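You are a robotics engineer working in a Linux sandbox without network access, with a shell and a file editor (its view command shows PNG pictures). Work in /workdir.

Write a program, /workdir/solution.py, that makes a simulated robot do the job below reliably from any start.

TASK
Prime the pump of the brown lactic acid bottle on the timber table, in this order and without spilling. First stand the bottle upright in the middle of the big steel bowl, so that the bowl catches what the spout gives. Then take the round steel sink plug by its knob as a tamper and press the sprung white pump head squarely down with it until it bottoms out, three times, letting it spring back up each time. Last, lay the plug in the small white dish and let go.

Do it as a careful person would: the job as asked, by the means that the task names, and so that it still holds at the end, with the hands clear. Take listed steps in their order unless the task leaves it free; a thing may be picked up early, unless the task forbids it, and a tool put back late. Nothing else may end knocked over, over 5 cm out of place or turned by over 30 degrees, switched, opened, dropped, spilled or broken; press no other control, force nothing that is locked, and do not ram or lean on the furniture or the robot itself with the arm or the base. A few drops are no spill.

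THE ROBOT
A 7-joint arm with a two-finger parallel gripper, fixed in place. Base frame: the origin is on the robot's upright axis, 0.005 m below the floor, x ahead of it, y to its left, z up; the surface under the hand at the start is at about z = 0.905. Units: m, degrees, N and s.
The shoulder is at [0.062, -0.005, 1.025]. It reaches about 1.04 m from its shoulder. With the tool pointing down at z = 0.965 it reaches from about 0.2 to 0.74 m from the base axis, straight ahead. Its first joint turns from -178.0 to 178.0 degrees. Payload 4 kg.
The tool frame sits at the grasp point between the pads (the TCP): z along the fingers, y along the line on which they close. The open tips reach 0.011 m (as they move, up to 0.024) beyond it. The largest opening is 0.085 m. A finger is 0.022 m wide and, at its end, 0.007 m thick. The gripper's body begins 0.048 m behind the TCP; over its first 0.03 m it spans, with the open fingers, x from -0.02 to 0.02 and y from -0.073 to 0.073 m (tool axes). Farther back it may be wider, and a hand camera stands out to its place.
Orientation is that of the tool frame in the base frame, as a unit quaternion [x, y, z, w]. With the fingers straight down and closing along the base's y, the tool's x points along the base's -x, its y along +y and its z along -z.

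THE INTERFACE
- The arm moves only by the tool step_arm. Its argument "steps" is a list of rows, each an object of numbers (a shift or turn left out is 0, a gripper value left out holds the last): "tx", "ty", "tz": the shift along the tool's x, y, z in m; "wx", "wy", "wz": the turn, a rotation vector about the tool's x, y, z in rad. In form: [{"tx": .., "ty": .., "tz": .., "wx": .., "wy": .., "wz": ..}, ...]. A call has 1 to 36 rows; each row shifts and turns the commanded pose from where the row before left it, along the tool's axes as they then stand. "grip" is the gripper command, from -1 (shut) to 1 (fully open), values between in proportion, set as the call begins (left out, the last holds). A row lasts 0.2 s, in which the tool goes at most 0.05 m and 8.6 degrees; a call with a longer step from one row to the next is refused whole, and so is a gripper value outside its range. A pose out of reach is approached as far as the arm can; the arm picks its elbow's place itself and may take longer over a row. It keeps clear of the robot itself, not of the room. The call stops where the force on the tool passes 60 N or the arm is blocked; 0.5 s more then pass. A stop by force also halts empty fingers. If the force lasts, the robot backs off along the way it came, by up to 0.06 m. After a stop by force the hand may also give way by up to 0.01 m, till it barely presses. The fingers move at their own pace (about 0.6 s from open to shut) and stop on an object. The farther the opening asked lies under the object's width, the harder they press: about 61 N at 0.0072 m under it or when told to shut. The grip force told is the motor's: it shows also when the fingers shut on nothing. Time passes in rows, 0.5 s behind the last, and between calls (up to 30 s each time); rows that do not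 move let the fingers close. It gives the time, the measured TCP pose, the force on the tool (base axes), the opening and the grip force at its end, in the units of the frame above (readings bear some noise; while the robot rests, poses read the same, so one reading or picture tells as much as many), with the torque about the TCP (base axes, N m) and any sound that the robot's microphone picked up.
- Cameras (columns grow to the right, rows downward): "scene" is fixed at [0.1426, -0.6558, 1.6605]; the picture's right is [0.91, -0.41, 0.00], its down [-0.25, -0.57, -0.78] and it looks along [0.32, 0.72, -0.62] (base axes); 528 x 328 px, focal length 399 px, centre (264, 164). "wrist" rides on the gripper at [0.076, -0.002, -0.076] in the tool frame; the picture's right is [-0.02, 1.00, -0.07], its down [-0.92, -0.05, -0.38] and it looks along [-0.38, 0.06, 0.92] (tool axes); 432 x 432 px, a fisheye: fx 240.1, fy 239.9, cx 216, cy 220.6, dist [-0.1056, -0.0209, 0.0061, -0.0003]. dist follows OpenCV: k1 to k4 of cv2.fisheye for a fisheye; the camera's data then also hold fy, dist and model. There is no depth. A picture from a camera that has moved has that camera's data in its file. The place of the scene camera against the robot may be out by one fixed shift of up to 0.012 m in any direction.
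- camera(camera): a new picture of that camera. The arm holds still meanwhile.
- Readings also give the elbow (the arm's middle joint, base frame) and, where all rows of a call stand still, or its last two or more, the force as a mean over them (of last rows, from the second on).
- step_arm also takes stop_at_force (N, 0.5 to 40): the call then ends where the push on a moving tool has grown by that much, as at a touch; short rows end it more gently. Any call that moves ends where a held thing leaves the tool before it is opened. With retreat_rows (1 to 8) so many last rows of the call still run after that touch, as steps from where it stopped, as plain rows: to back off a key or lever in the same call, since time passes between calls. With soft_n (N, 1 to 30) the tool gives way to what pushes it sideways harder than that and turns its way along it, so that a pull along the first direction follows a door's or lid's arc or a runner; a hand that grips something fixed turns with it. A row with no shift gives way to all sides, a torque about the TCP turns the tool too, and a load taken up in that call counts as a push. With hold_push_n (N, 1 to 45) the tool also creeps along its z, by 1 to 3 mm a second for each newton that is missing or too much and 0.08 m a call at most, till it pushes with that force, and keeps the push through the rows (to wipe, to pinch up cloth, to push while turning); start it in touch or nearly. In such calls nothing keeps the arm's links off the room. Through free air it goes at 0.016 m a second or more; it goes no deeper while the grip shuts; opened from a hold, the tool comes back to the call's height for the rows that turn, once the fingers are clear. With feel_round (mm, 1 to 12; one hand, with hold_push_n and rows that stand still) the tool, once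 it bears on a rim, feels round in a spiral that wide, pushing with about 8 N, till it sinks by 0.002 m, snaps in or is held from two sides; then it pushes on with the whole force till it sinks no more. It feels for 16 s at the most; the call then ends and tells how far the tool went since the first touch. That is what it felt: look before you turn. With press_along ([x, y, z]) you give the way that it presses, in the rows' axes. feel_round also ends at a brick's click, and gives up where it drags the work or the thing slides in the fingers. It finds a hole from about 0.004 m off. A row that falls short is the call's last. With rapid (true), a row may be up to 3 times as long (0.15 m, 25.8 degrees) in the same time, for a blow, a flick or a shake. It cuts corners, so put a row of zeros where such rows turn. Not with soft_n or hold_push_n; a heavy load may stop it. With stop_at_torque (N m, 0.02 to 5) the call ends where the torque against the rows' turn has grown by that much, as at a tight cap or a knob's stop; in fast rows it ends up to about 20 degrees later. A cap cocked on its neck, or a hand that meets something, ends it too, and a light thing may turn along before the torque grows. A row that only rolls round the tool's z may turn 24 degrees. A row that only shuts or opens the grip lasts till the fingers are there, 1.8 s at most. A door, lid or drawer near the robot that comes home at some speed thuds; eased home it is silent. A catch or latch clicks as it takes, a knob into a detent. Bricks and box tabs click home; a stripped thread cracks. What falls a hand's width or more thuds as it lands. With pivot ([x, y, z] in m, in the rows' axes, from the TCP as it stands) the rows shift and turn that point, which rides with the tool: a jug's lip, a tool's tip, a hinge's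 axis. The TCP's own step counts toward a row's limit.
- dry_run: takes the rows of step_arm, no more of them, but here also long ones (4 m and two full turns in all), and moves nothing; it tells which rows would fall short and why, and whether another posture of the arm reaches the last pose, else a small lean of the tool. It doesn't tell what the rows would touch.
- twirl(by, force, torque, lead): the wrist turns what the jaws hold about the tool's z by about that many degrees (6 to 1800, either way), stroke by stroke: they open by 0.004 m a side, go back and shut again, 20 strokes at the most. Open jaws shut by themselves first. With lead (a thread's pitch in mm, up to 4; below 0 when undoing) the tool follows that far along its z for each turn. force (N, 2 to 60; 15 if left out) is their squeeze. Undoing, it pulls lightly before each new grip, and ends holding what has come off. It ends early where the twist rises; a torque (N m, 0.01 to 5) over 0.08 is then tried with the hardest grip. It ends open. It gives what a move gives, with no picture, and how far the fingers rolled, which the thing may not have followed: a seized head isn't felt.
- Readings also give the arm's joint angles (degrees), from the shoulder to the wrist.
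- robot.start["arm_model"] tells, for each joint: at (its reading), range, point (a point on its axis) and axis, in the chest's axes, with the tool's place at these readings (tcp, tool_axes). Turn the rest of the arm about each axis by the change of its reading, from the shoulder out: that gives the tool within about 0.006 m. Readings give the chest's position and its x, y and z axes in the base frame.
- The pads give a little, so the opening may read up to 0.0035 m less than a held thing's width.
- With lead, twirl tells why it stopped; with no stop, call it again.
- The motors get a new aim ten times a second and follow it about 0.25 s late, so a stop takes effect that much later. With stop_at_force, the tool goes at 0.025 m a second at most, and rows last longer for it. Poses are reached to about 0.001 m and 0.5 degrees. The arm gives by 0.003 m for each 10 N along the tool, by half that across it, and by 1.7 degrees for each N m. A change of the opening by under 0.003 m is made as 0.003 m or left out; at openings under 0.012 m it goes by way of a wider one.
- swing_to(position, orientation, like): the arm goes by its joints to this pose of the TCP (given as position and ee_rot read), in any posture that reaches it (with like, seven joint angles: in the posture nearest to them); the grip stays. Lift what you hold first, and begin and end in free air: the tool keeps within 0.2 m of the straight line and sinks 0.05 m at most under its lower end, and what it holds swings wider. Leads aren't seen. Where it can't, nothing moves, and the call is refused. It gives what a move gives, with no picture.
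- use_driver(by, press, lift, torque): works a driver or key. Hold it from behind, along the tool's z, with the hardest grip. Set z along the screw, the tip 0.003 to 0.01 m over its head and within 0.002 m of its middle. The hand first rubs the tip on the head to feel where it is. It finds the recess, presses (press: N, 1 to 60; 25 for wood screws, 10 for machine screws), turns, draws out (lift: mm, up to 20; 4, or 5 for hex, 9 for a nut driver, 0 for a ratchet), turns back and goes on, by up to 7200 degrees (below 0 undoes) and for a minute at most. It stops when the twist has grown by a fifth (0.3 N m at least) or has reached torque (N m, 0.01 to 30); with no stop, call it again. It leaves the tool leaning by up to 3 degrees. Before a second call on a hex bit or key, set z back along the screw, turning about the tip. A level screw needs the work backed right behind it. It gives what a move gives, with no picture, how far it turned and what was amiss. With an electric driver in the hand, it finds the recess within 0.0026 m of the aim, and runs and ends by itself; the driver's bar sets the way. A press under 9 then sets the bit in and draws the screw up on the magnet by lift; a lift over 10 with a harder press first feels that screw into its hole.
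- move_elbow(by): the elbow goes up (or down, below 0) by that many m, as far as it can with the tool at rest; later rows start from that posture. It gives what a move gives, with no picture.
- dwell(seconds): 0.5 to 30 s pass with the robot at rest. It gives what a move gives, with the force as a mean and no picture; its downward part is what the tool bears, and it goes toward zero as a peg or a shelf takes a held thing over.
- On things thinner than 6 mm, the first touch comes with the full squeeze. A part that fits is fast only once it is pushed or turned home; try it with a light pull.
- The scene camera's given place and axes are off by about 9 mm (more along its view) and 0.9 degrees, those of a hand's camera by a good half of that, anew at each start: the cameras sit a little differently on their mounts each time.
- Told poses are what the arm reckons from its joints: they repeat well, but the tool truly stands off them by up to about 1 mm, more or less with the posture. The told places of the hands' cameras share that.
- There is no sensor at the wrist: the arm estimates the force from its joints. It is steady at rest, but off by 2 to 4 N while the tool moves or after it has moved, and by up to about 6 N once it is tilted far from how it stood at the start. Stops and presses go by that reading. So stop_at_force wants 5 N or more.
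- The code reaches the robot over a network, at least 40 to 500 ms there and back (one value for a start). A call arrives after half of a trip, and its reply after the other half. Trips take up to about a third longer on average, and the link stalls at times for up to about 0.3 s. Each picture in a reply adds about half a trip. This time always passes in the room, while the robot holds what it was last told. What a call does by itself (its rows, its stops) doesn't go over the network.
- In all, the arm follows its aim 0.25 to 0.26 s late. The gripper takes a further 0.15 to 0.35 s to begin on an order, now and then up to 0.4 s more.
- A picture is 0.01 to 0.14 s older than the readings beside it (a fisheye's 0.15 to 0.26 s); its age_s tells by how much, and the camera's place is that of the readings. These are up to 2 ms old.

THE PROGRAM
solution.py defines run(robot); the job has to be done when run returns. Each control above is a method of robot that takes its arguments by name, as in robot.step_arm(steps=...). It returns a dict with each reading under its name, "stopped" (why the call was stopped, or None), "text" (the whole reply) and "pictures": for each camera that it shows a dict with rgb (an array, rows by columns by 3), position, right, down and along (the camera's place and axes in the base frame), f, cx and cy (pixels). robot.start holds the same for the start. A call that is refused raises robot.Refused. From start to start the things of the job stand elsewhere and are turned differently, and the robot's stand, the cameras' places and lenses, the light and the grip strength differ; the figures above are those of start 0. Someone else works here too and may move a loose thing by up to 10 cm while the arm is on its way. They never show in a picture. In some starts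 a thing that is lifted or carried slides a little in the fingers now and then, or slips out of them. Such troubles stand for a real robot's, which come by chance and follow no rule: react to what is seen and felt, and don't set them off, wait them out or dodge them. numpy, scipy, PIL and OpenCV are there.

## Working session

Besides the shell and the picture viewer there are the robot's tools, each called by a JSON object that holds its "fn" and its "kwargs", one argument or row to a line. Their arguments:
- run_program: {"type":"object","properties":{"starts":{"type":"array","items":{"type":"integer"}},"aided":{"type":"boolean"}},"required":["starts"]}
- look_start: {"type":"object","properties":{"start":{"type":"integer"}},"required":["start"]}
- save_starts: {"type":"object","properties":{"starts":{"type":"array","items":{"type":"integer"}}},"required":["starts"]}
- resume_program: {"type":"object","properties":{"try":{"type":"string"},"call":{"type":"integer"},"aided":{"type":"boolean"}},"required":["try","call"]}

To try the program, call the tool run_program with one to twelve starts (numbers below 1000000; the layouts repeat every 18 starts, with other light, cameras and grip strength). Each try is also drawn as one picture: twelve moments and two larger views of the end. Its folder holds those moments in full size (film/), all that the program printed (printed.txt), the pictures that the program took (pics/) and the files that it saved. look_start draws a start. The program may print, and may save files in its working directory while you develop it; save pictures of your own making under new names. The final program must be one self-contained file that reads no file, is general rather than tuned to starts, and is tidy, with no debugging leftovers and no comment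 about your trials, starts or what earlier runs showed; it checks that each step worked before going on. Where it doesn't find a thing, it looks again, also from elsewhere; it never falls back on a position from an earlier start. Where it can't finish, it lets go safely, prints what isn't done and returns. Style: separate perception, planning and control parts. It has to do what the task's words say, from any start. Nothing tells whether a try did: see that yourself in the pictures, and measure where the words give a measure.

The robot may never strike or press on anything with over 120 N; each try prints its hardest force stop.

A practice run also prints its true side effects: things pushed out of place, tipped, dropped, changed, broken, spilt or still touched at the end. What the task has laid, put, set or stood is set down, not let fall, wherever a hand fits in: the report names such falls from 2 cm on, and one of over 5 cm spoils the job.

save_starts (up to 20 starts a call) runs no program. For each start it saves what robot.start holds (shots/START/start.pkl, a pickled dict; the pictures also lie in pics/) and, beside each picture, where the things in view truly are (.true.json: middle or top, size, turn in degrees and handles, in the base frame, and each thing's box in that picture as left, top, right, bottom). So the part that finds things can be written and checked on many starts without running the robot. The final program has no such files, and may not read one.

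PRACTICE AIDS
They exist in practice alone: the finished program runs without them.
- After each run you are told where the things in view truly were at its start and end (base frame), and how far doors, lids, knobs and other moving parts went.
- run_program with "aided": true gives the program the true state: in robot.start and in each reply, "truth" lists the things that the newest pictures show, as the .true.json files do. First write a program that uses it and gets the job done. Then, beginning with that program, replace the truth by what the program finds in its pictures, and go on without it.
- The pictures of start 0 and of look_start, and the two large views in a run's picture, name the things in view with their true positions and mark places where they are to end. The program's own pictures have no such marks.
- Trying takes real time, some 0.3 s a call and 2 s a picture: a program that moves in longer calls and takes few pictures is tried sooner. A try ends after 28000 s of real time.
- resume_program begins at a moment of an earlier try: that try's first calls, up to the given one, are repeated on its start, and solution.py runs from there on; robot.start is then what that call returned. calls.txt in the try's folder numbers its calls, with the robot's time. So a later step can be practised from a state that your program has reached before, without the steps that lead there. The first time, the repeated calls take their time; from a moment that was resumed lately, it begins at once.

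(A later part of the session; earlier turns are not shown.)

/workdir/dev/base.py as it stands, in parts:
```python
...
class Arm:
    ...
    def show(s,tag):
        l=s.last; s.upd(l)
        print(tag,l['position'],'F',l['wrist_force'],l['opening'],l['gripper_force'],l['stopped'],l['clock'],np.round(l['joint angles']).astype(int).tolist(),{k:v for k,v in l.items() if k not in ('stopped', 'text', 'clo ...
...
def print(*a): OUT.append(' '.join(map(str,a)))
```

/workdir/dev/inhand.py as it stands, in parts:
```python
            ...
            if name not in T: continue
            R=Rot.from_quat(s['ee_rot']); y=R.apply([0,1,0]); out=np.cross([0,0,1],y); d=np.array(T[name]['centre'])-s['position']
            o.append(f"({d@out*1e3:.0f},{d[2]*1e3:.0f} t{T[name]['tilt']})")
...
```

View /workdir/dev/z.png

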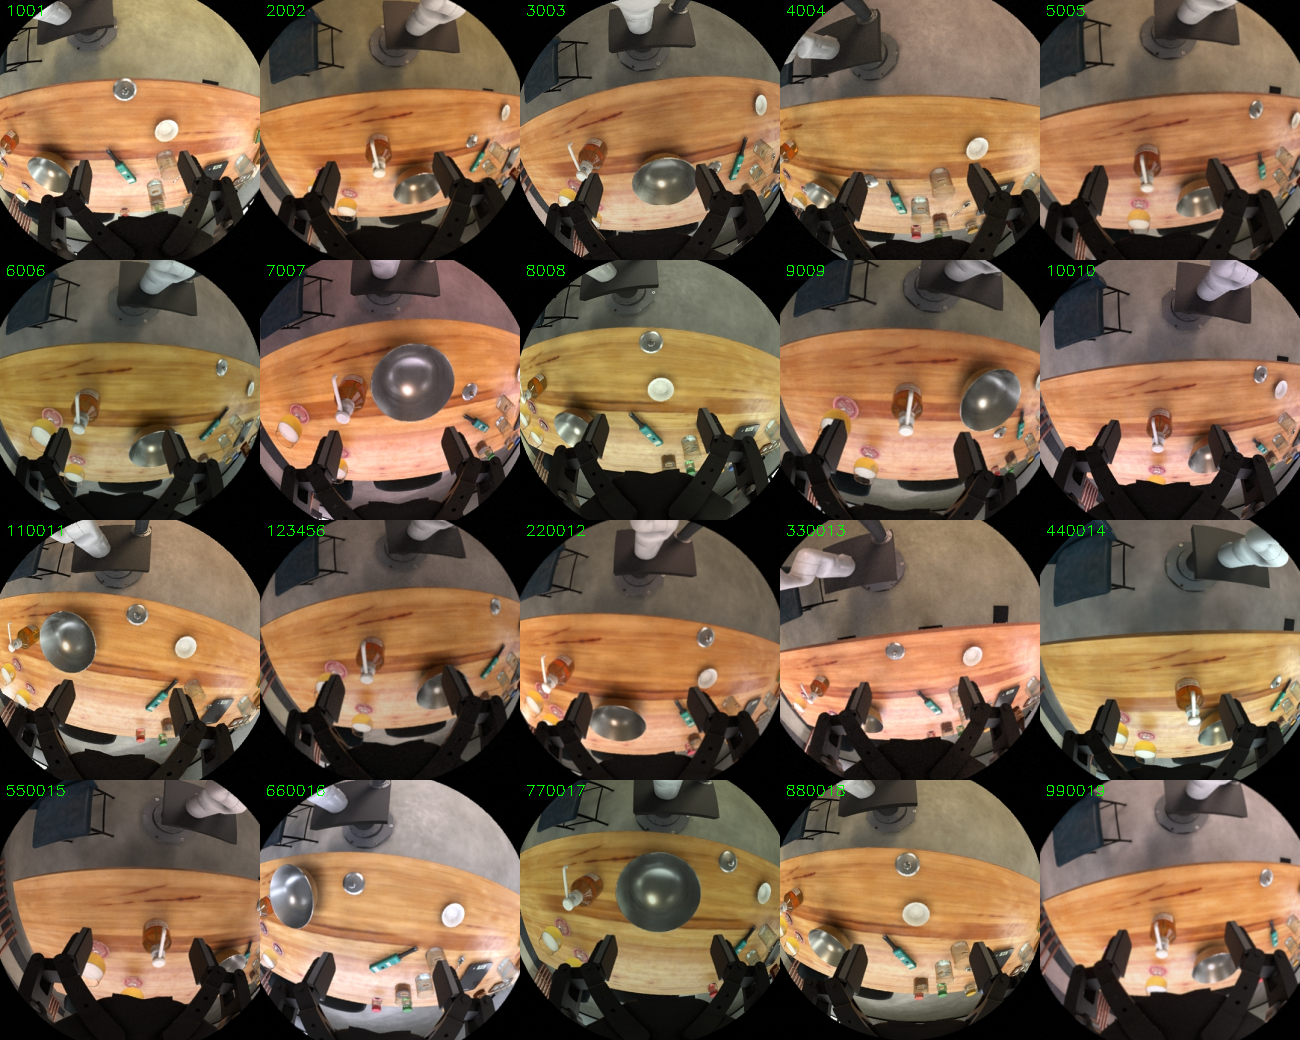

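```bash
cd /workdir; cat > dev/p1_perception.py <<'EOF'
"""Prime the pump of the lactic acid bottle over the steel bowl, with the sink plug as a tamper.

Perception fits the round outlines of the things in pictures of the hand camera, planning turns
their places into poses of the hand, control moves the arm, and the job runs and checks the steps.
Lengths are in m, angles in degrees and forces in N; places are in the base frame.
"""
import itertools
from dataclasses import dataclass, replace

import cv2
import numpy as np
from scipy import ndimage
from scipy.optimize import least_squares
from scipy.spatial.transform import Rotation

UP = np.array([0.0, 0.0, 1.0])


class Trouble(Exception):
    """A step of the job cannot be finished."""


@dataclass(frozen=True)
class Pose:
    """A pose of the tool."""
    position: np.ndarray
    rotation: Rotation

    def shifted(self, by):
        return Pose(self.position + by, self.rotation)

    def at_height(self, z):
        return self.shifted((z - self.position[2]) * UP)

    def to_base(self, points):
        return self.position + self.rotation.apply(points)

    def to_tool(self, points):
        return self.rotation.inv().apply(points - self.position)


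def level_directions(count):
    angles = np.linspace(0, 2 * np.pi, count, endpoint=False)
    return np.stack([np.cos(angles), np.sin(angles), np.zeros(count)], axis=1)


def level_distance(a, b):
    return float(np.linalg.norm((a - b)[:2]))


# ------------------------------------------------------------------------------------------------
# Perception
# ------------------------------------------------------------------------------------------------

@dataclass(frozen=True)
class Shape:
    """An upright round thing that is paler than what lies behind it."""
    name: str
    rings: tuple        # (radius, height over the foot) of the circles that make up its outline
    red_weight: float   # paleness is blue less this much red: near 1 for steel, lower for white
    band: float         # paleness is compared this part of the radius inside and outside
    bulk: tuple = ()    # further circles that hide what lies behind it


BOTTLE = Shape("bottle", ((0.0155, 0.153), (0.013, 0.156), (0.0155, 0.142), (0.018, 0.123),
                          (0.018, 0.105), (0.0175, 0.101)), 0.4, 0.4,
               bulk=((0.04, 0.08), (0.04, 0.0)))
BOWL = Shape("bowl", ((0.1, 0.090),), 1.0, 0.08)
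PLUG = Shape("plug", ((0.034, 0.003),), 1.0, 0.2, bulk=((0.011, 0.027),))
DISH = Shape("dish", ((0.04, 0.023),), 0.6, 0.15)

SHOULDER_RING = (0.033, 0.087)      # a circle on the bottle's brown shoulder
SPOUT_HEIGHT = 0.149
SPOUT_REACH = 0.080
MOUNT_SPREAD = np.array([0.004] * 3 + [np.radians(0.5)] * 3)
SIZE_SPREAD = 0.03


@dataclass(frozen=True)
class Thing:
    """A shape at a place: foot is the middle of its underside."""
    shape: Shape
    foot: np.ndarray
    scale: float = 1.0

    @property
    def rings(self):
        return self.scale * np.array(self.shape.rings)

    def at(self, foot):
        return replace(self, foot=np.array(foot, float))

    def point(self, height):
        return self.foot + self.scale * height * UP

    def circle(self, radius, height, count=36):
        return self.point(height) + self.scale * radius * level_directions(count)


def hand_boxes(opening):
    """Corners of boxes round the gripper's body, links and pads, in the tool frame."""
    half = opening / 2
    tip = 0.025 - 0.013 * (opening / 0.085) ** 2
    spans = [((-0.04, 0.024), (-0.045, 0.045), (-0.075, -0.046))]
    for side in (-1, 1):
        spans.append(((-0.012, 0.012), (side * half, side * (half + 0.009)), (tip - 0.04, tip)))
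        spans.append(((-0.012, 0.012), (side * half, side * (half + 0.016)),
                      (tip - 0.04, tip - 0.008)))
        spans.append(((-0.02, 0.02), (side * (half - 0.004), side * (half + 0.03)),
                      (-0.075, tip - 0.036)))
        spans.append(((-0.02, 0.02), (side * min(half, 0.01), side * 0.073), (-0.075, tip - 0.055)))
    return [np.array(list(itertools.product(*[np.linspace(*span, 3) for span in box])))
            for box in spans]


class View:
    """A picture of the fisheye hand camera. Mount corrects the camera's told place and axes."""

    def __init__(self, picture, pose, opening, mount):
        rgb = picture["rgb"].astype(np.float32)
        self.rgb = rgb / max(np.percentile(rgb[..., 0], 80), 1.0)
        self.pose = pose
        self.focal = np.array([picture["f"], picture["fy"]])
        self.centre = np.array([picture["cx"], picture["cy"]]) - 0.5
        self._angles = np.linspace(0, 1.3, 400)
        self._radii = self._angles * np.polyval([*picture["dist"][::-1], 1], self._angles ** 2)
        self._told_origin = np.array(picture["position"])
        self._told_axes = np.array([picture[axis] for axis in ("right", "down", "along")])
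        self.remount(mount)

        rows, columns = np.indices(rgb.shape[:2])
        off_axis = np.linalg.norm((np.dstack([columns, rows]) - self.centre) / self.focal, axis=2)
        self.clear = (off_axis < np.interp(1.1, self._angles, self._radii)).astype(np.uint8)
        for box in hand_boxes(opening):
            self._mask(pose.to_base(box))

    def remount(self, mount):
        self.origin = self._told_origin + mount[:3] @ self._told_axes
        self.axes = Rotation.from_rotvec(mount[3:]).as_matrix() @ self._told_axes

    def project(self, points):
        local = (points - self.origin) @ self.axes.T
        across = np.maximum(np.hypot(local[..., 0], local[..., 1]), 1e-12)
        radius = np.interp(np.arctan2(across, local[..., 2]), self._angles, self._radii)
        return self.centre + self.focal * local[..., :2] * (radius / across)[..., None]

    def rays(self, pixels):
        """Unit rays through the pixels, in the camera's own axes."""
        flat = (pixels - self.centre) / self.focal
        radius = np.maximum(np.linalg.norm(flat, axis=1), 1e-12)
        angle = np.interp(radius, self._radii, self._angles)
        return np.column_stack([flat * (np.sin(angle) / radius)[:, None], np.cos(angle)])

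    def hide(self, thing):
        """Leave out the part of the picture that the thing covers."""
        rings = thing.shape.rings + thing.shape.bulk
        self._mask(np.vstack([thing.circle(*ring) for ring in rings]))

    def _mask(self, points):
        hull = cv2.convexHull(np.round(self.project(points)).astype(np.int32))
        cv2.fillConvexPoly(self.clear, hull, 0)
        cv2.polylines(self.clear, [hull], True, 0, 4)

    def paleness(self, shape):
        return self.rgb[..., 2] - shape.red_weight * self.rgb[..., 0]

    def sees(self, pixels):
        return sample(self.clear, pixels, order=0) > 0

    def colours(self, points):
        """The colours of those of the points that are in sight."""
        pixels = self.project(points)
        columns, rows = np.round(pixels[self.sees(pixels)]).astype(int).T
        return self.rgb[rows, columns]


def sample(image, pixels, order=1):
    return ndimage.map_coordinates(image, [pixels[..., 1], pixels[..., 0]], order=order)


@dataclass(frozen=True)
class Sighting:
    """A thing as fitted to one view."""
    thing: Thing
    view: View
    rays: np.ndarray    # through the edge points that lie on its outline
    support: float      # the part of the outline in sight that has such an edge


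def outline_gaps(view, rays, thing):
    """By how many pixels each of the camera's rays passes outside the thing's outline."""
    rays = rays @ view.axes
    radii, heights = thing.rings.T
    reach = (thing.foot[2] + heights - view.origin[2]) / np.minimum(rays[:, 2:], -1e-3)
    hits = view.origin[:2] + reach[..., None] * rays[:, None, :2]
    gaps = (np.linalg.norm(hits - thing.foot[:2], axis=2) - radii) / reach
    return view.focal[0] * gaps.min(axis=1)


def outline(view, thing, count=90):
    """The pixels of the thing's outline, with their outward normals."""
    points = np.vstack([thing.circle(*ring, count) for ring in thing.shape.rings])
    onward = np.tile(np.cross(UP, level_directions(count)), (len(thing.rings), 1))
    pixels = view.project(points)
    tangents = view.project(points + 1e-4 * onward) - pixels
    normals = tangents[:, ::-1] * [-1, 1]
    normals /= np.maximum(np.linalg.norm(normals, axis=1, keepdims=True), 1e-12)
    outermost = outline_gaps(view, view.rays(pixels), thing) > -0.05
    return pixels[outermost], normals[outermost]


def trace_edges(view, thing, window):
    """Rays through the sharpest fall of paleness within so many pixels across the outline.

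    Also gives the number of outline points in sight, which is 0 if too few are.
    """
    pixels, normals = outline(view, thing)
    pitch = 0.25
    offsets = np.arange(-window - 2, window + 2 + pitch, pitch)
    lines = pixels[:, None] + offsets[:, None] * normals[:, None]
    in_sight = view.sees(lines[:, np.abs(offsets) <= 2]).all(axis=1)
    if in_sight.sum() < max(0.2 * len(pixels), 12):
        return np.zeros((0, 3)), 0
    pixels, normals, lines = pixels[in_sight], normals[in_sight], lines[in_sight]
    profiles = sample(view.paleness(thing.shape), lines)
    fall = -ndimage.gaussian_filter1d(profiles, 0.8 / pitch, order=1, mode="nearest") / pitch
    is_peak = (fall >= np.roll(fall, 1, axis=1)) & (fall >= np.roll(fall, -1, axis=1))
    fall *= is_peak & (np.abs(offsets) <= window) & view.sees(lines)
    edges = pixels + offsets[fall.argmax(axis=1), None] * normals
    return view.rays(edges[fall.max(axis=1) > 0.035]), len(pixels)


def fit_outline(view, thing, free_height=False):
    """Move the thing until its outline lies on the picture's edges; None if it finds too few."""
    radius, height = thing.shape.rings[0]
    distance = np.linalg.norm(thing.point(height) - view.origin)
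    first_window = np.clip(0.3 * radius * view.focal[0] / distance, 4, 10)
    axes = np.eye(3)[:3 if free_height else 2] * distance / view.focal[0]
    for window, softness in ((first_window, 2.0), (4, 1.0), (2.5, 0.5)):
        rays, in_sight = trace_edges(view, thing, window)
        if len(rays) < 12:
            return None
        fit = least_squares(lambda x: outline_gaps(view, rays, thing.at(thing.foot + x @ axes)),
                            np.zeros(len(axes)), loss="cauchy", f_scale=softness, max_nfev=30)
        thing = thing.at(thing.foot + fit.x @ axes)
    on_outline = np.abs(fit.fun) < 1.2
    return Sighting(thing, view, rays[on_outline], on_outline.sum() / in_sight)


def looks_right(view, thing):
    """Whether the colours within the outline are those of the thing."""
    radius, height = thing.shape.rings[0]
    parts = (0.7, 0.8, 0.9) if thing.shape is BOWL else (0.15, 0.3, 0.45, 0.6, 0.75)
    inside = view.colours(np.vstack([thing.circle(part * radius, height) for part in parts]))
    if len(inside) < 10:
        return True
    red, green, blue = inside.T
    if np.mean((blue > 0.6 * red) & (red > 0.6 * green)) < 0.6:
        return False
    darkest, brightest = np.percentile(green, [5, 90])
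    white = darkest > 0.4 and darkest > 0.65 * brightest
    if thing.shape is BOTTLE:
        red, green, blue = view.colours(thing.circle(*SHOULDER_RING)).T
        brown = (blue < 0.45 * red) & (green < 0.55 * brightest)
        return white and brown.sum() > 0.35 * len(brown)
    return white == (thing.shape is DISH)


def confirm(view, thing, free_height=False):
    """The sighting of a thing that stands about where it is expected, else None."""
    seen = fit_outline(view, thing, free_height)
    if seen is None or seen.support < 0.55 or not looks_right(view, seen.thing):
        return None
    distance = np.linalg.norm(thing.point(thing.shape.rings[0][1]) - view.origin)
    return seen if abs(seen.thing.foot[2] - thing.foot[2]) < 0.012 + 0.1 * distance else None


def candidates(view, thing, spread, most=6):
    """Places up to spread from the thing's where a pale disc of its size shows, the best first."""
    radius, height = thing.rings[0]
    cell = min(radius / 6, 0.004)
    count = int((spread + 1.5 * radius) / cell)
    shifts = np.zeros((2 * count + 1, 2 * count + 1, 3))
    shifts[..., :2] = cell * (np.moveaxis(np.indices(shifts.shape[:2]), 0, 2) - count)
    pixels = view.project(thing.foot + height * UP + shifts)
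    pale = sample(cv2.GaussianBlur(view.paleness(thing.shape), (0, 0), 0.8), pixels)
    pale[~view.sees(pixels)] = np.nan

    directions = level_directions(32)[:, :2]
    votes, voters = np.zeros(pale.shape), np.zeros(pale.shape)
    for direction in directions:
        inner, outer = (np.roll(pale, np.round(-direction * part * radius / cell).astype(int), (0, 1))
                        for part in (1 - thing.shape.band, 1 + thing.shape.band))
        votes += np.nan_to_num(np.tanh((inner - outer) / 0.25))
        voters += ~np.isnan(inner - outer)
    score = votes / np.maximum(voters, 0.4 * len(directions))
    score[np.abs(shifts).max(axis=2) > spread] = 0
    peaks = (score > 0.35) & (score == ndimage.maximum_filter(score, int(radius / cell)))
    return [thing.at(thing.foot + shift) for shift in shifts[peaks][np.argsort(-score[peaks])[:most]]]


def search(view, thing, spread, free_height=False):
    """All sightings of such a thing up to spread from its place, the best first."""
    found = [confirm(view, candidate, free_height) for candidate in candidates(view, thing, spread)]
    return sorted(filter(None, found), key=lambda seen: -len(seen.rays))


def agreeing_sightings(views, thing, spread):
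    """The best set of sightings, one for each view, that show such a thing at one place."""
    def on_level(seen):
        middle = seen.thing.point(thing.shape.rings[0][1]) - seen.view.origin
        return seen.thing.foot + middle * (thing.foot[2] - seen.thing.foot[2]) / middle[2]

    found = [search(view, thing, spread, free_height=True) for view in views]
    best = []
    for anchor in itertools.chain(*found):
        near = [[seen for seen in row if level_distance(on_level(seen), on_level(anchor)) < 0.025]
                for row in found]
        group = [row[0] for row in near if row]
        if sum(seen.support for seen in group) > sum(seen.support for seen in best):
            best = group
    return [replace(seen, thing=thing.at(on_level(seen))) for seen in best]


def adjust(groups, mount):
    """Fit the camera's mount, the table's height and the things to all their sightings at once.

    Each group holds the sightings of one thing at one place on the table. Gives the mount, the
    table's height, a thing for each group and each sighting's misfit in pixels.
    """
    firsts = [group[0].thing for group in groups]
    table = np.mean([thing.foot[2] for thing in firsts])
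    start = np.concatenate([mount, [table], *[[*thing.foot, thing.scale, 0] for thing in firsts]])
    units = np.concatenate([MOUNT_SPREAD, [0.001], np.tile([0.001] * 3 + [0.01, 0.3], len(groups))])
    views = {seen.view for group in groups for seen in group}

    def things_of(values):
        return [Thing(first.shape, row[:3], row[3])
                for first, row in zip(firsts, values[7:].reshape(-1, 5))]

    def gaps_of(values):
        for view in views:
            view.remount(values[:6])
        return [[outline_gaps(seen.view, seen.rays, thing) - blur for seen in group]
                for group, thing, blur in zip(groups, things_of(values), values[11::5])]

    def residuals(x):
        values = start + x * units
        _, _, feet, scales, blurs = values[7:].reshape(-1, 5).T
        gaps = np.concatenate(list(itertools.chain(*gaps_of(values))))
        return np.concatenate([0.5 * gaps / (1 + gaps ** 2) ** 0.25, values[:6] / MOUNT_SPREAD,
                               (feet - values[6]) / 0.001, (scales - 1) / SIZE_SPREAD, blurs / 0.3])

    values = start + units * least_squares(residuals, np.zeros(len(start)), max_nfev=60).x
    misfits = [[float(np.sqrt(np.mean(gaps ** 2))) for gaps in row] for row in gaps_of(values)]
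    return values[:6], values[6], things_of(values), misfits


def spout_direction(view, bottle):
    """The level direction in which the spout points, or None if it does not show."""
    directions = level_directions(120)
    lines = bottle.point(SPOUT_HEIGHT) + np.linspace(0.025, 0.07, 12)[:, None] * directions[:, None]
    aside = 0.008 * np.cross(UP, directions)[:, None]
    pale = view.paleness(BOTTLE)
    on, left, right = (sample(pale, view.project(lines + side * aside)) for side in (0, 1, -1))
    ridge = np.median(on - np.maximum(left, right), axis=1)
    return directions[ridge.argmax()] if ridge.max() > 0.08 else None
EOF
cat > dev/ev.py <<'EOF'
import sys,pickle,glob,time; sys.path.insert(0,'/workdir/dev')
from p1_perception import *
np.set_printoptions(precision=1,suppress=True,linewidth=200)
NAMES={BOTTLE:'lactic acid bottle',BOWL:'mixing bowl',PLUG:'plug',DISH:'weighing dish'}
def mkview(r,mount):
    s=r['state']; return View(r['pictures']['wrist'],Pose(np.array(s['position']),Rotation.from_quat(s['ee_rot'])),s['opening'],mount)
def truths(L):
    T={};out=[]
    for r in L:
        for t in r['truth']: T[t['name']]=t
        out.append({s:np.array([*T[n]['centre'][:2],T[n]['centre'][2]-T[n]['size'][2]/2]) for s,n in NAMES.items() if n in T})
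    return out
def calib(L,verbose=True):
    TT=truths(L); m=np.zeros(6); t0=time.time()
    V=[mkview(r,m) for r in L if r['tag']=='survey']
    G=[agreeing_sightings(V,Thing(s,np.array([.55,.1,.9])),.6) for s in NAMES]
    n0=[len(g) for g in G]
    m,tab,th,mis=adjust(G,m)
    for r in L:
        if r['tag'] in('bowl','cal'):
            v=mkview(r,m)
            for g,t in zip(G,th):
                s=confirm(v,t,True) or (search(v,t,.015,True) or [None])[0]
                if s and (v.origin[2]-t.foot[2])>level_distance(v.origin,t.foot)*.9: g.append(s)
            m,tab,th,mis=adjust(G,m)
    if verbose: print(n0,[len(g) for g in G],'m',m[:3]*1e3,np.degrees(m[3:]),'tab %.1f'%((tab-TT[5][PLUG][2])*1e3),*[f"{(t.foot-TT[5][t.shape])*1e3}{t.scale:.3f}" for t in th],np.array([max(x) for x in mis]),'%.0fs'%(time.time()-t0))
    return m,tab,th,G
if __name__=='__main__':
    for f in sorted(glob.glob(f'/workdir/runs/{sys.argv[1]}*/log.pkl')):
        print(f.split('/')[3][9:],end=' ')
        try: calib(pickle.load(open(f,'rb')))
        except IndexError as e: print('ERR',e)
EOF
python3 dev/ev.py 00[56]
```

```text
0 [3, 4, 3, 4] [8, 9, 3, 4] m [ 1.8  4.6 -1.8] [-0.1  0.2 -0. ] tab -0.7 [ 0.2 -0.8 -0.5]1.005 [ 1.3 -0.8 -0.2]1.000 [ 1.9  1.  -0.4]0.990 [ 1.5 -0.6 -2. ]1.008 [0.8 1.1 1.2 0.9] 3s
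1 [4, 4, 4, 4] [9, 9, 4, 4] m [ 6.2 -1.1  5.3] [-0.6  0.4  0.5] tab -0.6 [-0.6 -1.3 -0.5]1.003 [ 0.5 -1.  -0.3]0.998 [ 0.8 -0.3 -0.4]0.998 [ 0.8 -0.3 -1.7]1.002 [0.7 0.5 0.3 0.4] 4s
2 [4, 4, 4, 4] [9, 10, 4, 4] m [-7.7  0.5  1.4] [ 0.   0.5 -0.2] tab -0.9 [ 0.   0.8 -0.9]1.008 [ 0.6  0.9 -0.2]0.998 [ 1.2  1.2 -0.7]1.000 [ 0.2  1.  -1.2]1.004 [0.7 0.4 0.3 0.3] 4s
3 [4, 4, 4, 4] [10, 7, 5, 5] m [ 0.7 -0.2 -5.8] [ 0.2  0.5 -0.6] tab -1.0 [ 0.3 -0.5 -0.9]1.010 [ 0.4  0.1 -1. ]0.999 [ 0.8  0.9 -0.6]1.002 [ 0.3 -0.7 -0.9]1.005 [0.5 0.6 0.3 0.4] 4s
4 [4, 4, 4, 4] [9, 9, 5, 4] m [-0.8  3.6  3. ] [-0.2 -0.2  0.4] tab -0.2 [ 1.1  0.4 -0.7]1.006 [1.1 0.9 0.7]0.998 [ 1.8  2.6 -0. ]1.004 [ 0.8  2.4 -0.5]1.005 [0.5 0.5 0.2 0.3] 3s
5 [4, 4, 4, 4] [10, 10, 6, 4] m [ 2.   4.1 -6.2] [-0.9  0.5 -0.3] tab 0.5 [0.1 0.3 0.5]1.001 [-0.3 -0.7  0.9]0.995 [ 1.  -0.6  0.7]1.004 [ 1.7 -1.5 -0.6]1.005 [0.5 0.8 0.3 0.5] 4s
24 [3, 4, 3, 4] [9, 9, 5, 5] m [-1.6  0.9 -2.5] [-0.4 -0.2 -0.5] tab -0.1 [-0.6 -0.8  0.2]1.006 [ 0.4 -0.2  0.9]0.994 [ 0.6 -0.8 -0.1]1.001 [ 0.6 -1.5 -1. ]1.000 [1.2 0.6 0.3 0.4] 3s
26 [2, 4, 4, 4] [7, 9, 6, 4] m [-0.8  1.  -2.6] [ 0.1 -0.6  0.4] tab -0.6 [ 1.1 -0.7 -1.2]1.004 [1.  0.9 0. ]1.001 [ 0.7  2.1 -0.1]1.004 [-0.1  1.2 -0.5]1.005 [0.6 0.7 0.3 0.4] 3s
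27 [3, 4, 4, 3] [9, 10, 5, 4] m [ 1.2  1.9 11.2] [-0.4  0.4 -0.1] tab -0.9 [ 0.5 -0.7 -0.9]1.008 [ 1.1 -0.5 -0.6]0.999 [ 2.  -0.6 -0.5]1.002 [ 2.4  0.1 -1. ]1.010 [0.5 0.7 0.3 0.2] 3s
29 [3, 4, 2, 4] [9, 9, 2, 4] m [-2.6  2.6 -5.1] [-0.2  0.  -0.2] tab -0.9 [ 0.9  0.1 -1.1]1.006 [-0.2  0.8 -0.1]0.998 [ 1.1  1.  -1. ]0.995 [ 0.4  0.5 -0.9]1.007 [0.6 0.9 0.3 0.3] 3s
32 [2, 4, 3, 1] [7, 9, 3, 1] m [-4.3  1.8  1.4] [ 0.3  0.3 -0.1] tab -0.7 [-0.8 -0.1 -1.4]1.001 [ 0.   0.1 -0.1]0.997 [ 0.8  1.3 -0.7]0.997 [ 0.3  0.8 -0.2]1.009 [0.7 0.7 0.2 0.2] 3s
34 [3, 4, 3, 4] [8, 9, 3, 5] m [ 0.8  0.9 -1.9] [-0.1  0.4 -0. ] tab -0.9 [ 1.   0.1 -1.2]1.012 [0.7 0.2 0.2]1.000 [ 0.9  2.1 -0.7]0.996 [ 0.8  1.5 -2.4]1.009 [0.8 0.6 0.5 0.3] 3s
```

```bash
cd /workdir; sed -i 's/((0.04, 0.023),)/((0.0402, 0.022),)/; s/((0.1, 0.090),)/((0.1, 0.0905),)/' dev/p1_perception.py; cat > dev/ev2.py <<'EOF'
from ev import *
from collections import defaultdict
S=defaultdict(list)
for f in sorted(glob.glob(f'/workdir/runs/{sys.argv[1]}*/log.pkl')):
    L=pickle.load(open(f,'rb')); m,tab,th,G=calib(L,False); TT=truths(L); th={t.shape:t for t in th}; cnt=defaultdict(int)
    for i,r in enumerate(L):
        tag=r['tag']; k=cnt[tag]; cnt[tag]+=1
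        if tag in('survey','cal','bowl'): continue
        v=mkview(r,m); T={s:th[s].at(TT[i][s]+np.random.uniform(-.002,.002,3)*[1,1,0]) for s in th}
        def test(s,key,free):
            seen=fit_outline(v,T[s],free)
            if seen is None: S[key].append([99,99,99,0,0]); print('none',f[14:28],i,key); return
            ok=looks_right(v,seen.thing); e=(seen.thing.foot-TT[i][s])*1e3
            S[key].append([*e,seen.support,ok])
            if not ok or seen.support<.55 or np.abs(e).max()>4: print(f[14:28],i,key,e,'%.2f'%seen.support,ok)
        if tag=='bottle': test(BOTTLE,'bottle',False); test(BOTTLE,'bottle z',True)
        if tag in('bottle held','bottle over bowl'): test(BOTTLE,'bottle held',True)
        if tag=='bottle in bowl': test(BOTTLE,tag,True); d=spout_direction(v,T[BOTTLE])
        if tag in('bottle over bowl','bottle in bowl'): v.hide(T[BOTTLE]); test(BOWL,'bowl '+tag,False)
        if tag=='plug': test(PLUG,'plug',False); test(PLUG,'plug z',True)
        if tag in('plug held','pump peek','dish peek','pressed'): test(PLUG,'plug in '+tag+(str(k) if tag=='dish peek' else ''),True); v.hide(T[PLUG])
        if tag=='pump peek': test(BOTTLE,tag,True); v.hide(T[BOTTLE]); test(BOWL,'bowl '+tag,False)
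        if tag=='dish peek': test(DISH,tag+str(k),False)
        if tag=='done': test(PLUG,'done plug',True); test(DISH,'done dish',False)
for k,a in S.items():
    a=np.array(a); g=a[:,0]<90; print(k.ljust(24),len(a),'mean',a[g,:3].mean(0),'max',np.abs(a[g,:3]).max(0),'sup %.2f %.2f'%(a[:,3].min(),np.median(a[:,3])),'ok',int(a[:,4].sum()))
EOF
cd dev; python3 ev2.py 00[56] > ev2.out; tail -22 ev2.out; head -n -22 ev2.out | grep -v 'peek[23]\|done\|pressed' | head -40
```

```text
bottle z                 48 mean [ 0.3 -0.4 -2.1] max [1.8 1.8 5.3] sup 0.76 0.88 ok 48
bottle held              90 mean [ 0.3 -0.3 -1.3] max [1.8 1.9 4.3] sup 0.88 1.00 ok 80
bowl bottle over bowl    48 mean [0.3 0.1 0. ] max [1.4 1.4 0. ] sup 0.78 1.00 ok 48
bottle in bowl           12 mean [ 0.6 -0.3 -1. ] max [1.8 1.1 7.4] sup 0.80 0.92 ok 12
bowl bottle in bowl      12 mean [0.3 0.1 0. ] max [1.2 1.4 0. ] sup 0.65 0.95 ok 12
plug                     67 mean [0.4 0.  0. ] max [1.7 2.9 0. ] sup 0.61 1.00 ok 67
plug z                   67 mean [0.5 0.1 0.6] max [1.8 3.4 3.1] sup 0.76 1.00 ok 67
plug in plug held        50 mean [ 0.2 -0.3  0.6] max [1.4 1.6 2.9] sup 0.67 1.00 ok 50
plug in pump peek        48 mean [-0.4  0.   0.8] max [1.4 1.7 2.6] sup 0.00 0.39 ok 34
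pump peek                48 mean [ 0.1 -0.2 -0.8] max [1.5 2.  2.7] sup 0.86 0.93 ok 47
bowl pump peek           48 mean [ 0.2 -0.   0. ] max [1.8 1.4 0. ] sup 0.76 1.00 ok 48
plug in pressed          36 mean [-0.2 -0.2 -8.3] max [ 1.9  1.7 17. ] sup 0.00 0.44 ok 33
plug in dish peek0       12 mean [ 0.  -0.4  0.4] max [1.3 1.3 2.7] sup 0.60 0.74 ok 12
dish peek0               12 mean [1.  0.2 0. ] max [2.5 2.  0. ] sup 1.00 1.00 ok 12
plug in dish peek1       12 mean [-0.1 -0.2  0.7] max [1.7 1.2 2.5] sup 0.67 0.84 ok 12
dish peek1               12 mean [0.8 0.3 0. ] max [2.4 2.1 0. ] sup 1.00 1.00 ok 12
plug in dish peek2       12 mean [-0.  -0.6  1.2] max [1.8 2.  2.6] sup 0.42 0.51 ok 12
dish peek2               12 mean [ 0.4 -0.1  0. ] max [1.9 1.9 0. ] sup 0.98 1.00 ok 12
plug in dish peek3       12 mean [2.1 2.5 2.4] max [ 6.8  5.7 29.9] sup 0.27 0.90 ok 12
dish peek3               12 mean [ 0.3 -0.1  0. ] max [1.8 1.6 0. ] sup 1.00 1.00 ok 12
done plug                11 mean [ 4.6  4.9 32.4] max [ 7.1  6.6 34.6] sup 0.78 1.00 ok 11
done dish                11 mean [0.3 0.1 0. ] max [1.6 1.3 0. ] sup 0.99 1.00 ok 0
005_start0/log 21 bottle held [ 0.6 -0.6 -1.1] 1.00 False
none 005_start0/log 34 plug in pump peek
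none 005_start0/log 36 plug in pump peek
none 005_start0/log 38 plug in pump peek
none 005_start0/log 40 plug in pump peek
005_start1/log 11 bottle z [-0.6 -1.2 -4.4] 0.81 True
005_start1/log 36 plug in pump peek [-0.9 -1.3  0.3] 0.46 True
005_start1/log 38 plug in pump peek [-1.4 -1.7  1.3] 0.51 True
005_start1/log 40 plug in pump peek [-1.  -1.   1.1] 0.50 True
005_start1/log 42 plug in pump peek [-0.6 -1.4  1.5] 0.49 True
005_start2/log 12 bottle z [-0.   1.5 -4.1] 0.87 True
005_start2/log 34 plug in pump peek [ 0.1  0.7 -0. ] 0.48 True
005_start2/log 36 plug in pump peek [-0.2  0.3  0.9] 0.46 True
005_start2/log 38 plug in pump peek [-1.2  0.9  0.1] 0.49 True
005_start2/log 40 plug in pump peek [-0.9  0.6  0.6] 0.49 True
005_start3/log 12 bottle z [ 0.5 -0.6 -4.9] 0.89 True
005_start3/log 19 bottle held [ 0.2 -0.6 -2.4] 1.00 False
005_start3/log 20 bottle held [ 0.7 -1.  -3.3] 1.00 False
005_start3/log 21 bottle held [ 0.5  0.1 -3.6] 1.00 False
005_start3/log 22 bottle held [ 0.7 -0.2 -4.3] 1.00 False
none 005_start3/log 34 plug in pump peek
none 005_start3/log 36 plug in pump peek
none 005_start3/log 38 plug in pump peek
none 005_start3/log 40 plug in pump peek
005_start4/log 12 bottle z [ 0.7  0.2 -4.2] 0.79 True
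005_start4/log 34 plug in pump peek [-0.4  0.8  0.6] 0.39 True
005_start4/log 36 plug in pump peek [-0.4  1.3  1.1] 0.37 True
005_start4/log 38 plug in pump peek [-0.9  1.2  0.8] 0.31 True
005_start4/log 40 plug in pump peek [-0.7  1.1  0.7] 0.39 True
005_start5/log 21 bottle held [ 0.4 -0.4 -0.5] 1.00 False
none 005_start5/log 34 plug in pump peek
005_start5/log 36 plug in pump peek [-1.3 -0.8 -2.5] 0.29 True
none 005_start5/log 38 plug in pump peek
005_start5/log 40 plug in pump peek [-0.7 -1.2 -2.1] 0.29 True
none 006_start24/lo 29 plug in pump peek
none 006_start24/lo 31 plug in pump peek
none 006_start24/lo 33 plug in pump peek
none 006_start24/lo 35 plug in pump peek
006_start26/lo 11 bottle z [ 1.1 -0.7 -5. ] 0.76 True
006_start26/lo 29 plug in pump peek [0.3 0.2 0.8] 0.53 True
```

```bash
cd /workdir/dev; cat > ov.py <<'EOF'
from ev import *
def overlay(v,thing,seen=None,size=380):
    px,_=outline(v,thing); c=(px.min(0)+px.max(0))/2; h=(px.max(0)-px.min(0)).max()*.5+22; k=size/2/h
    M=np.array([[k,0,size/2-k*c[0]],[0,k,size/2-k*c[1]]]); a=cv2.warpAffine(np.clip(v.rgb[...,::-1]*200,0,255).astype(np.uint8),M,(size,size),flags=cv2.INTER_CUBIC)
    cl=cv2.warpAffine(v.clear,M,(size,size)); a[cv2.Canny(cl*255,1,2)>0]=(255,0,0)
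    for p in px: cv2.circle(a,tuple(np.round(M@[*p,1]).astype(int)),1,(0,0,255),-1)
    if seen is not None:
        for p in v.project(v.origin+seen.rays@v.axes): cv2.circle(a,tuple(np.round(M@[*p,1]).astype(int)),1,(0,255,0),-1)
    return a
if __name__=='__main__':
    O=[]
    for run,items in (('005_start3',((11,BOTTLE),(12,BOTTLE),(14,BOTTLE),(22,BOTTLE),(34,BOTTLE),(-1,DISH))),('006_start26',((11,BOTTLE),(12,BOTTLE),(20,BOTTLE),(29,BOTTLE),(-2,DISH),(-1,DISH)))):
        L=pickle.load(open(f'/workdir/runs/{run}/log.pkl','rb')); m,tab,th,G=calib(L,False); TT=truths(L); th={t.shape:t for t in th}
        for i,s in items:
            v=mkview(L[i],m); t=th[s].at(TT[i][s]); O.append(overlay(v,t,fit_outline(v,t,True)))
    cv2.imwrite('z.png',np.vstack([np.hstack(O[r:r+4]) for r in range(0,12,4)]))
EOF
python3 ov.py
```

```text
(no output)
```

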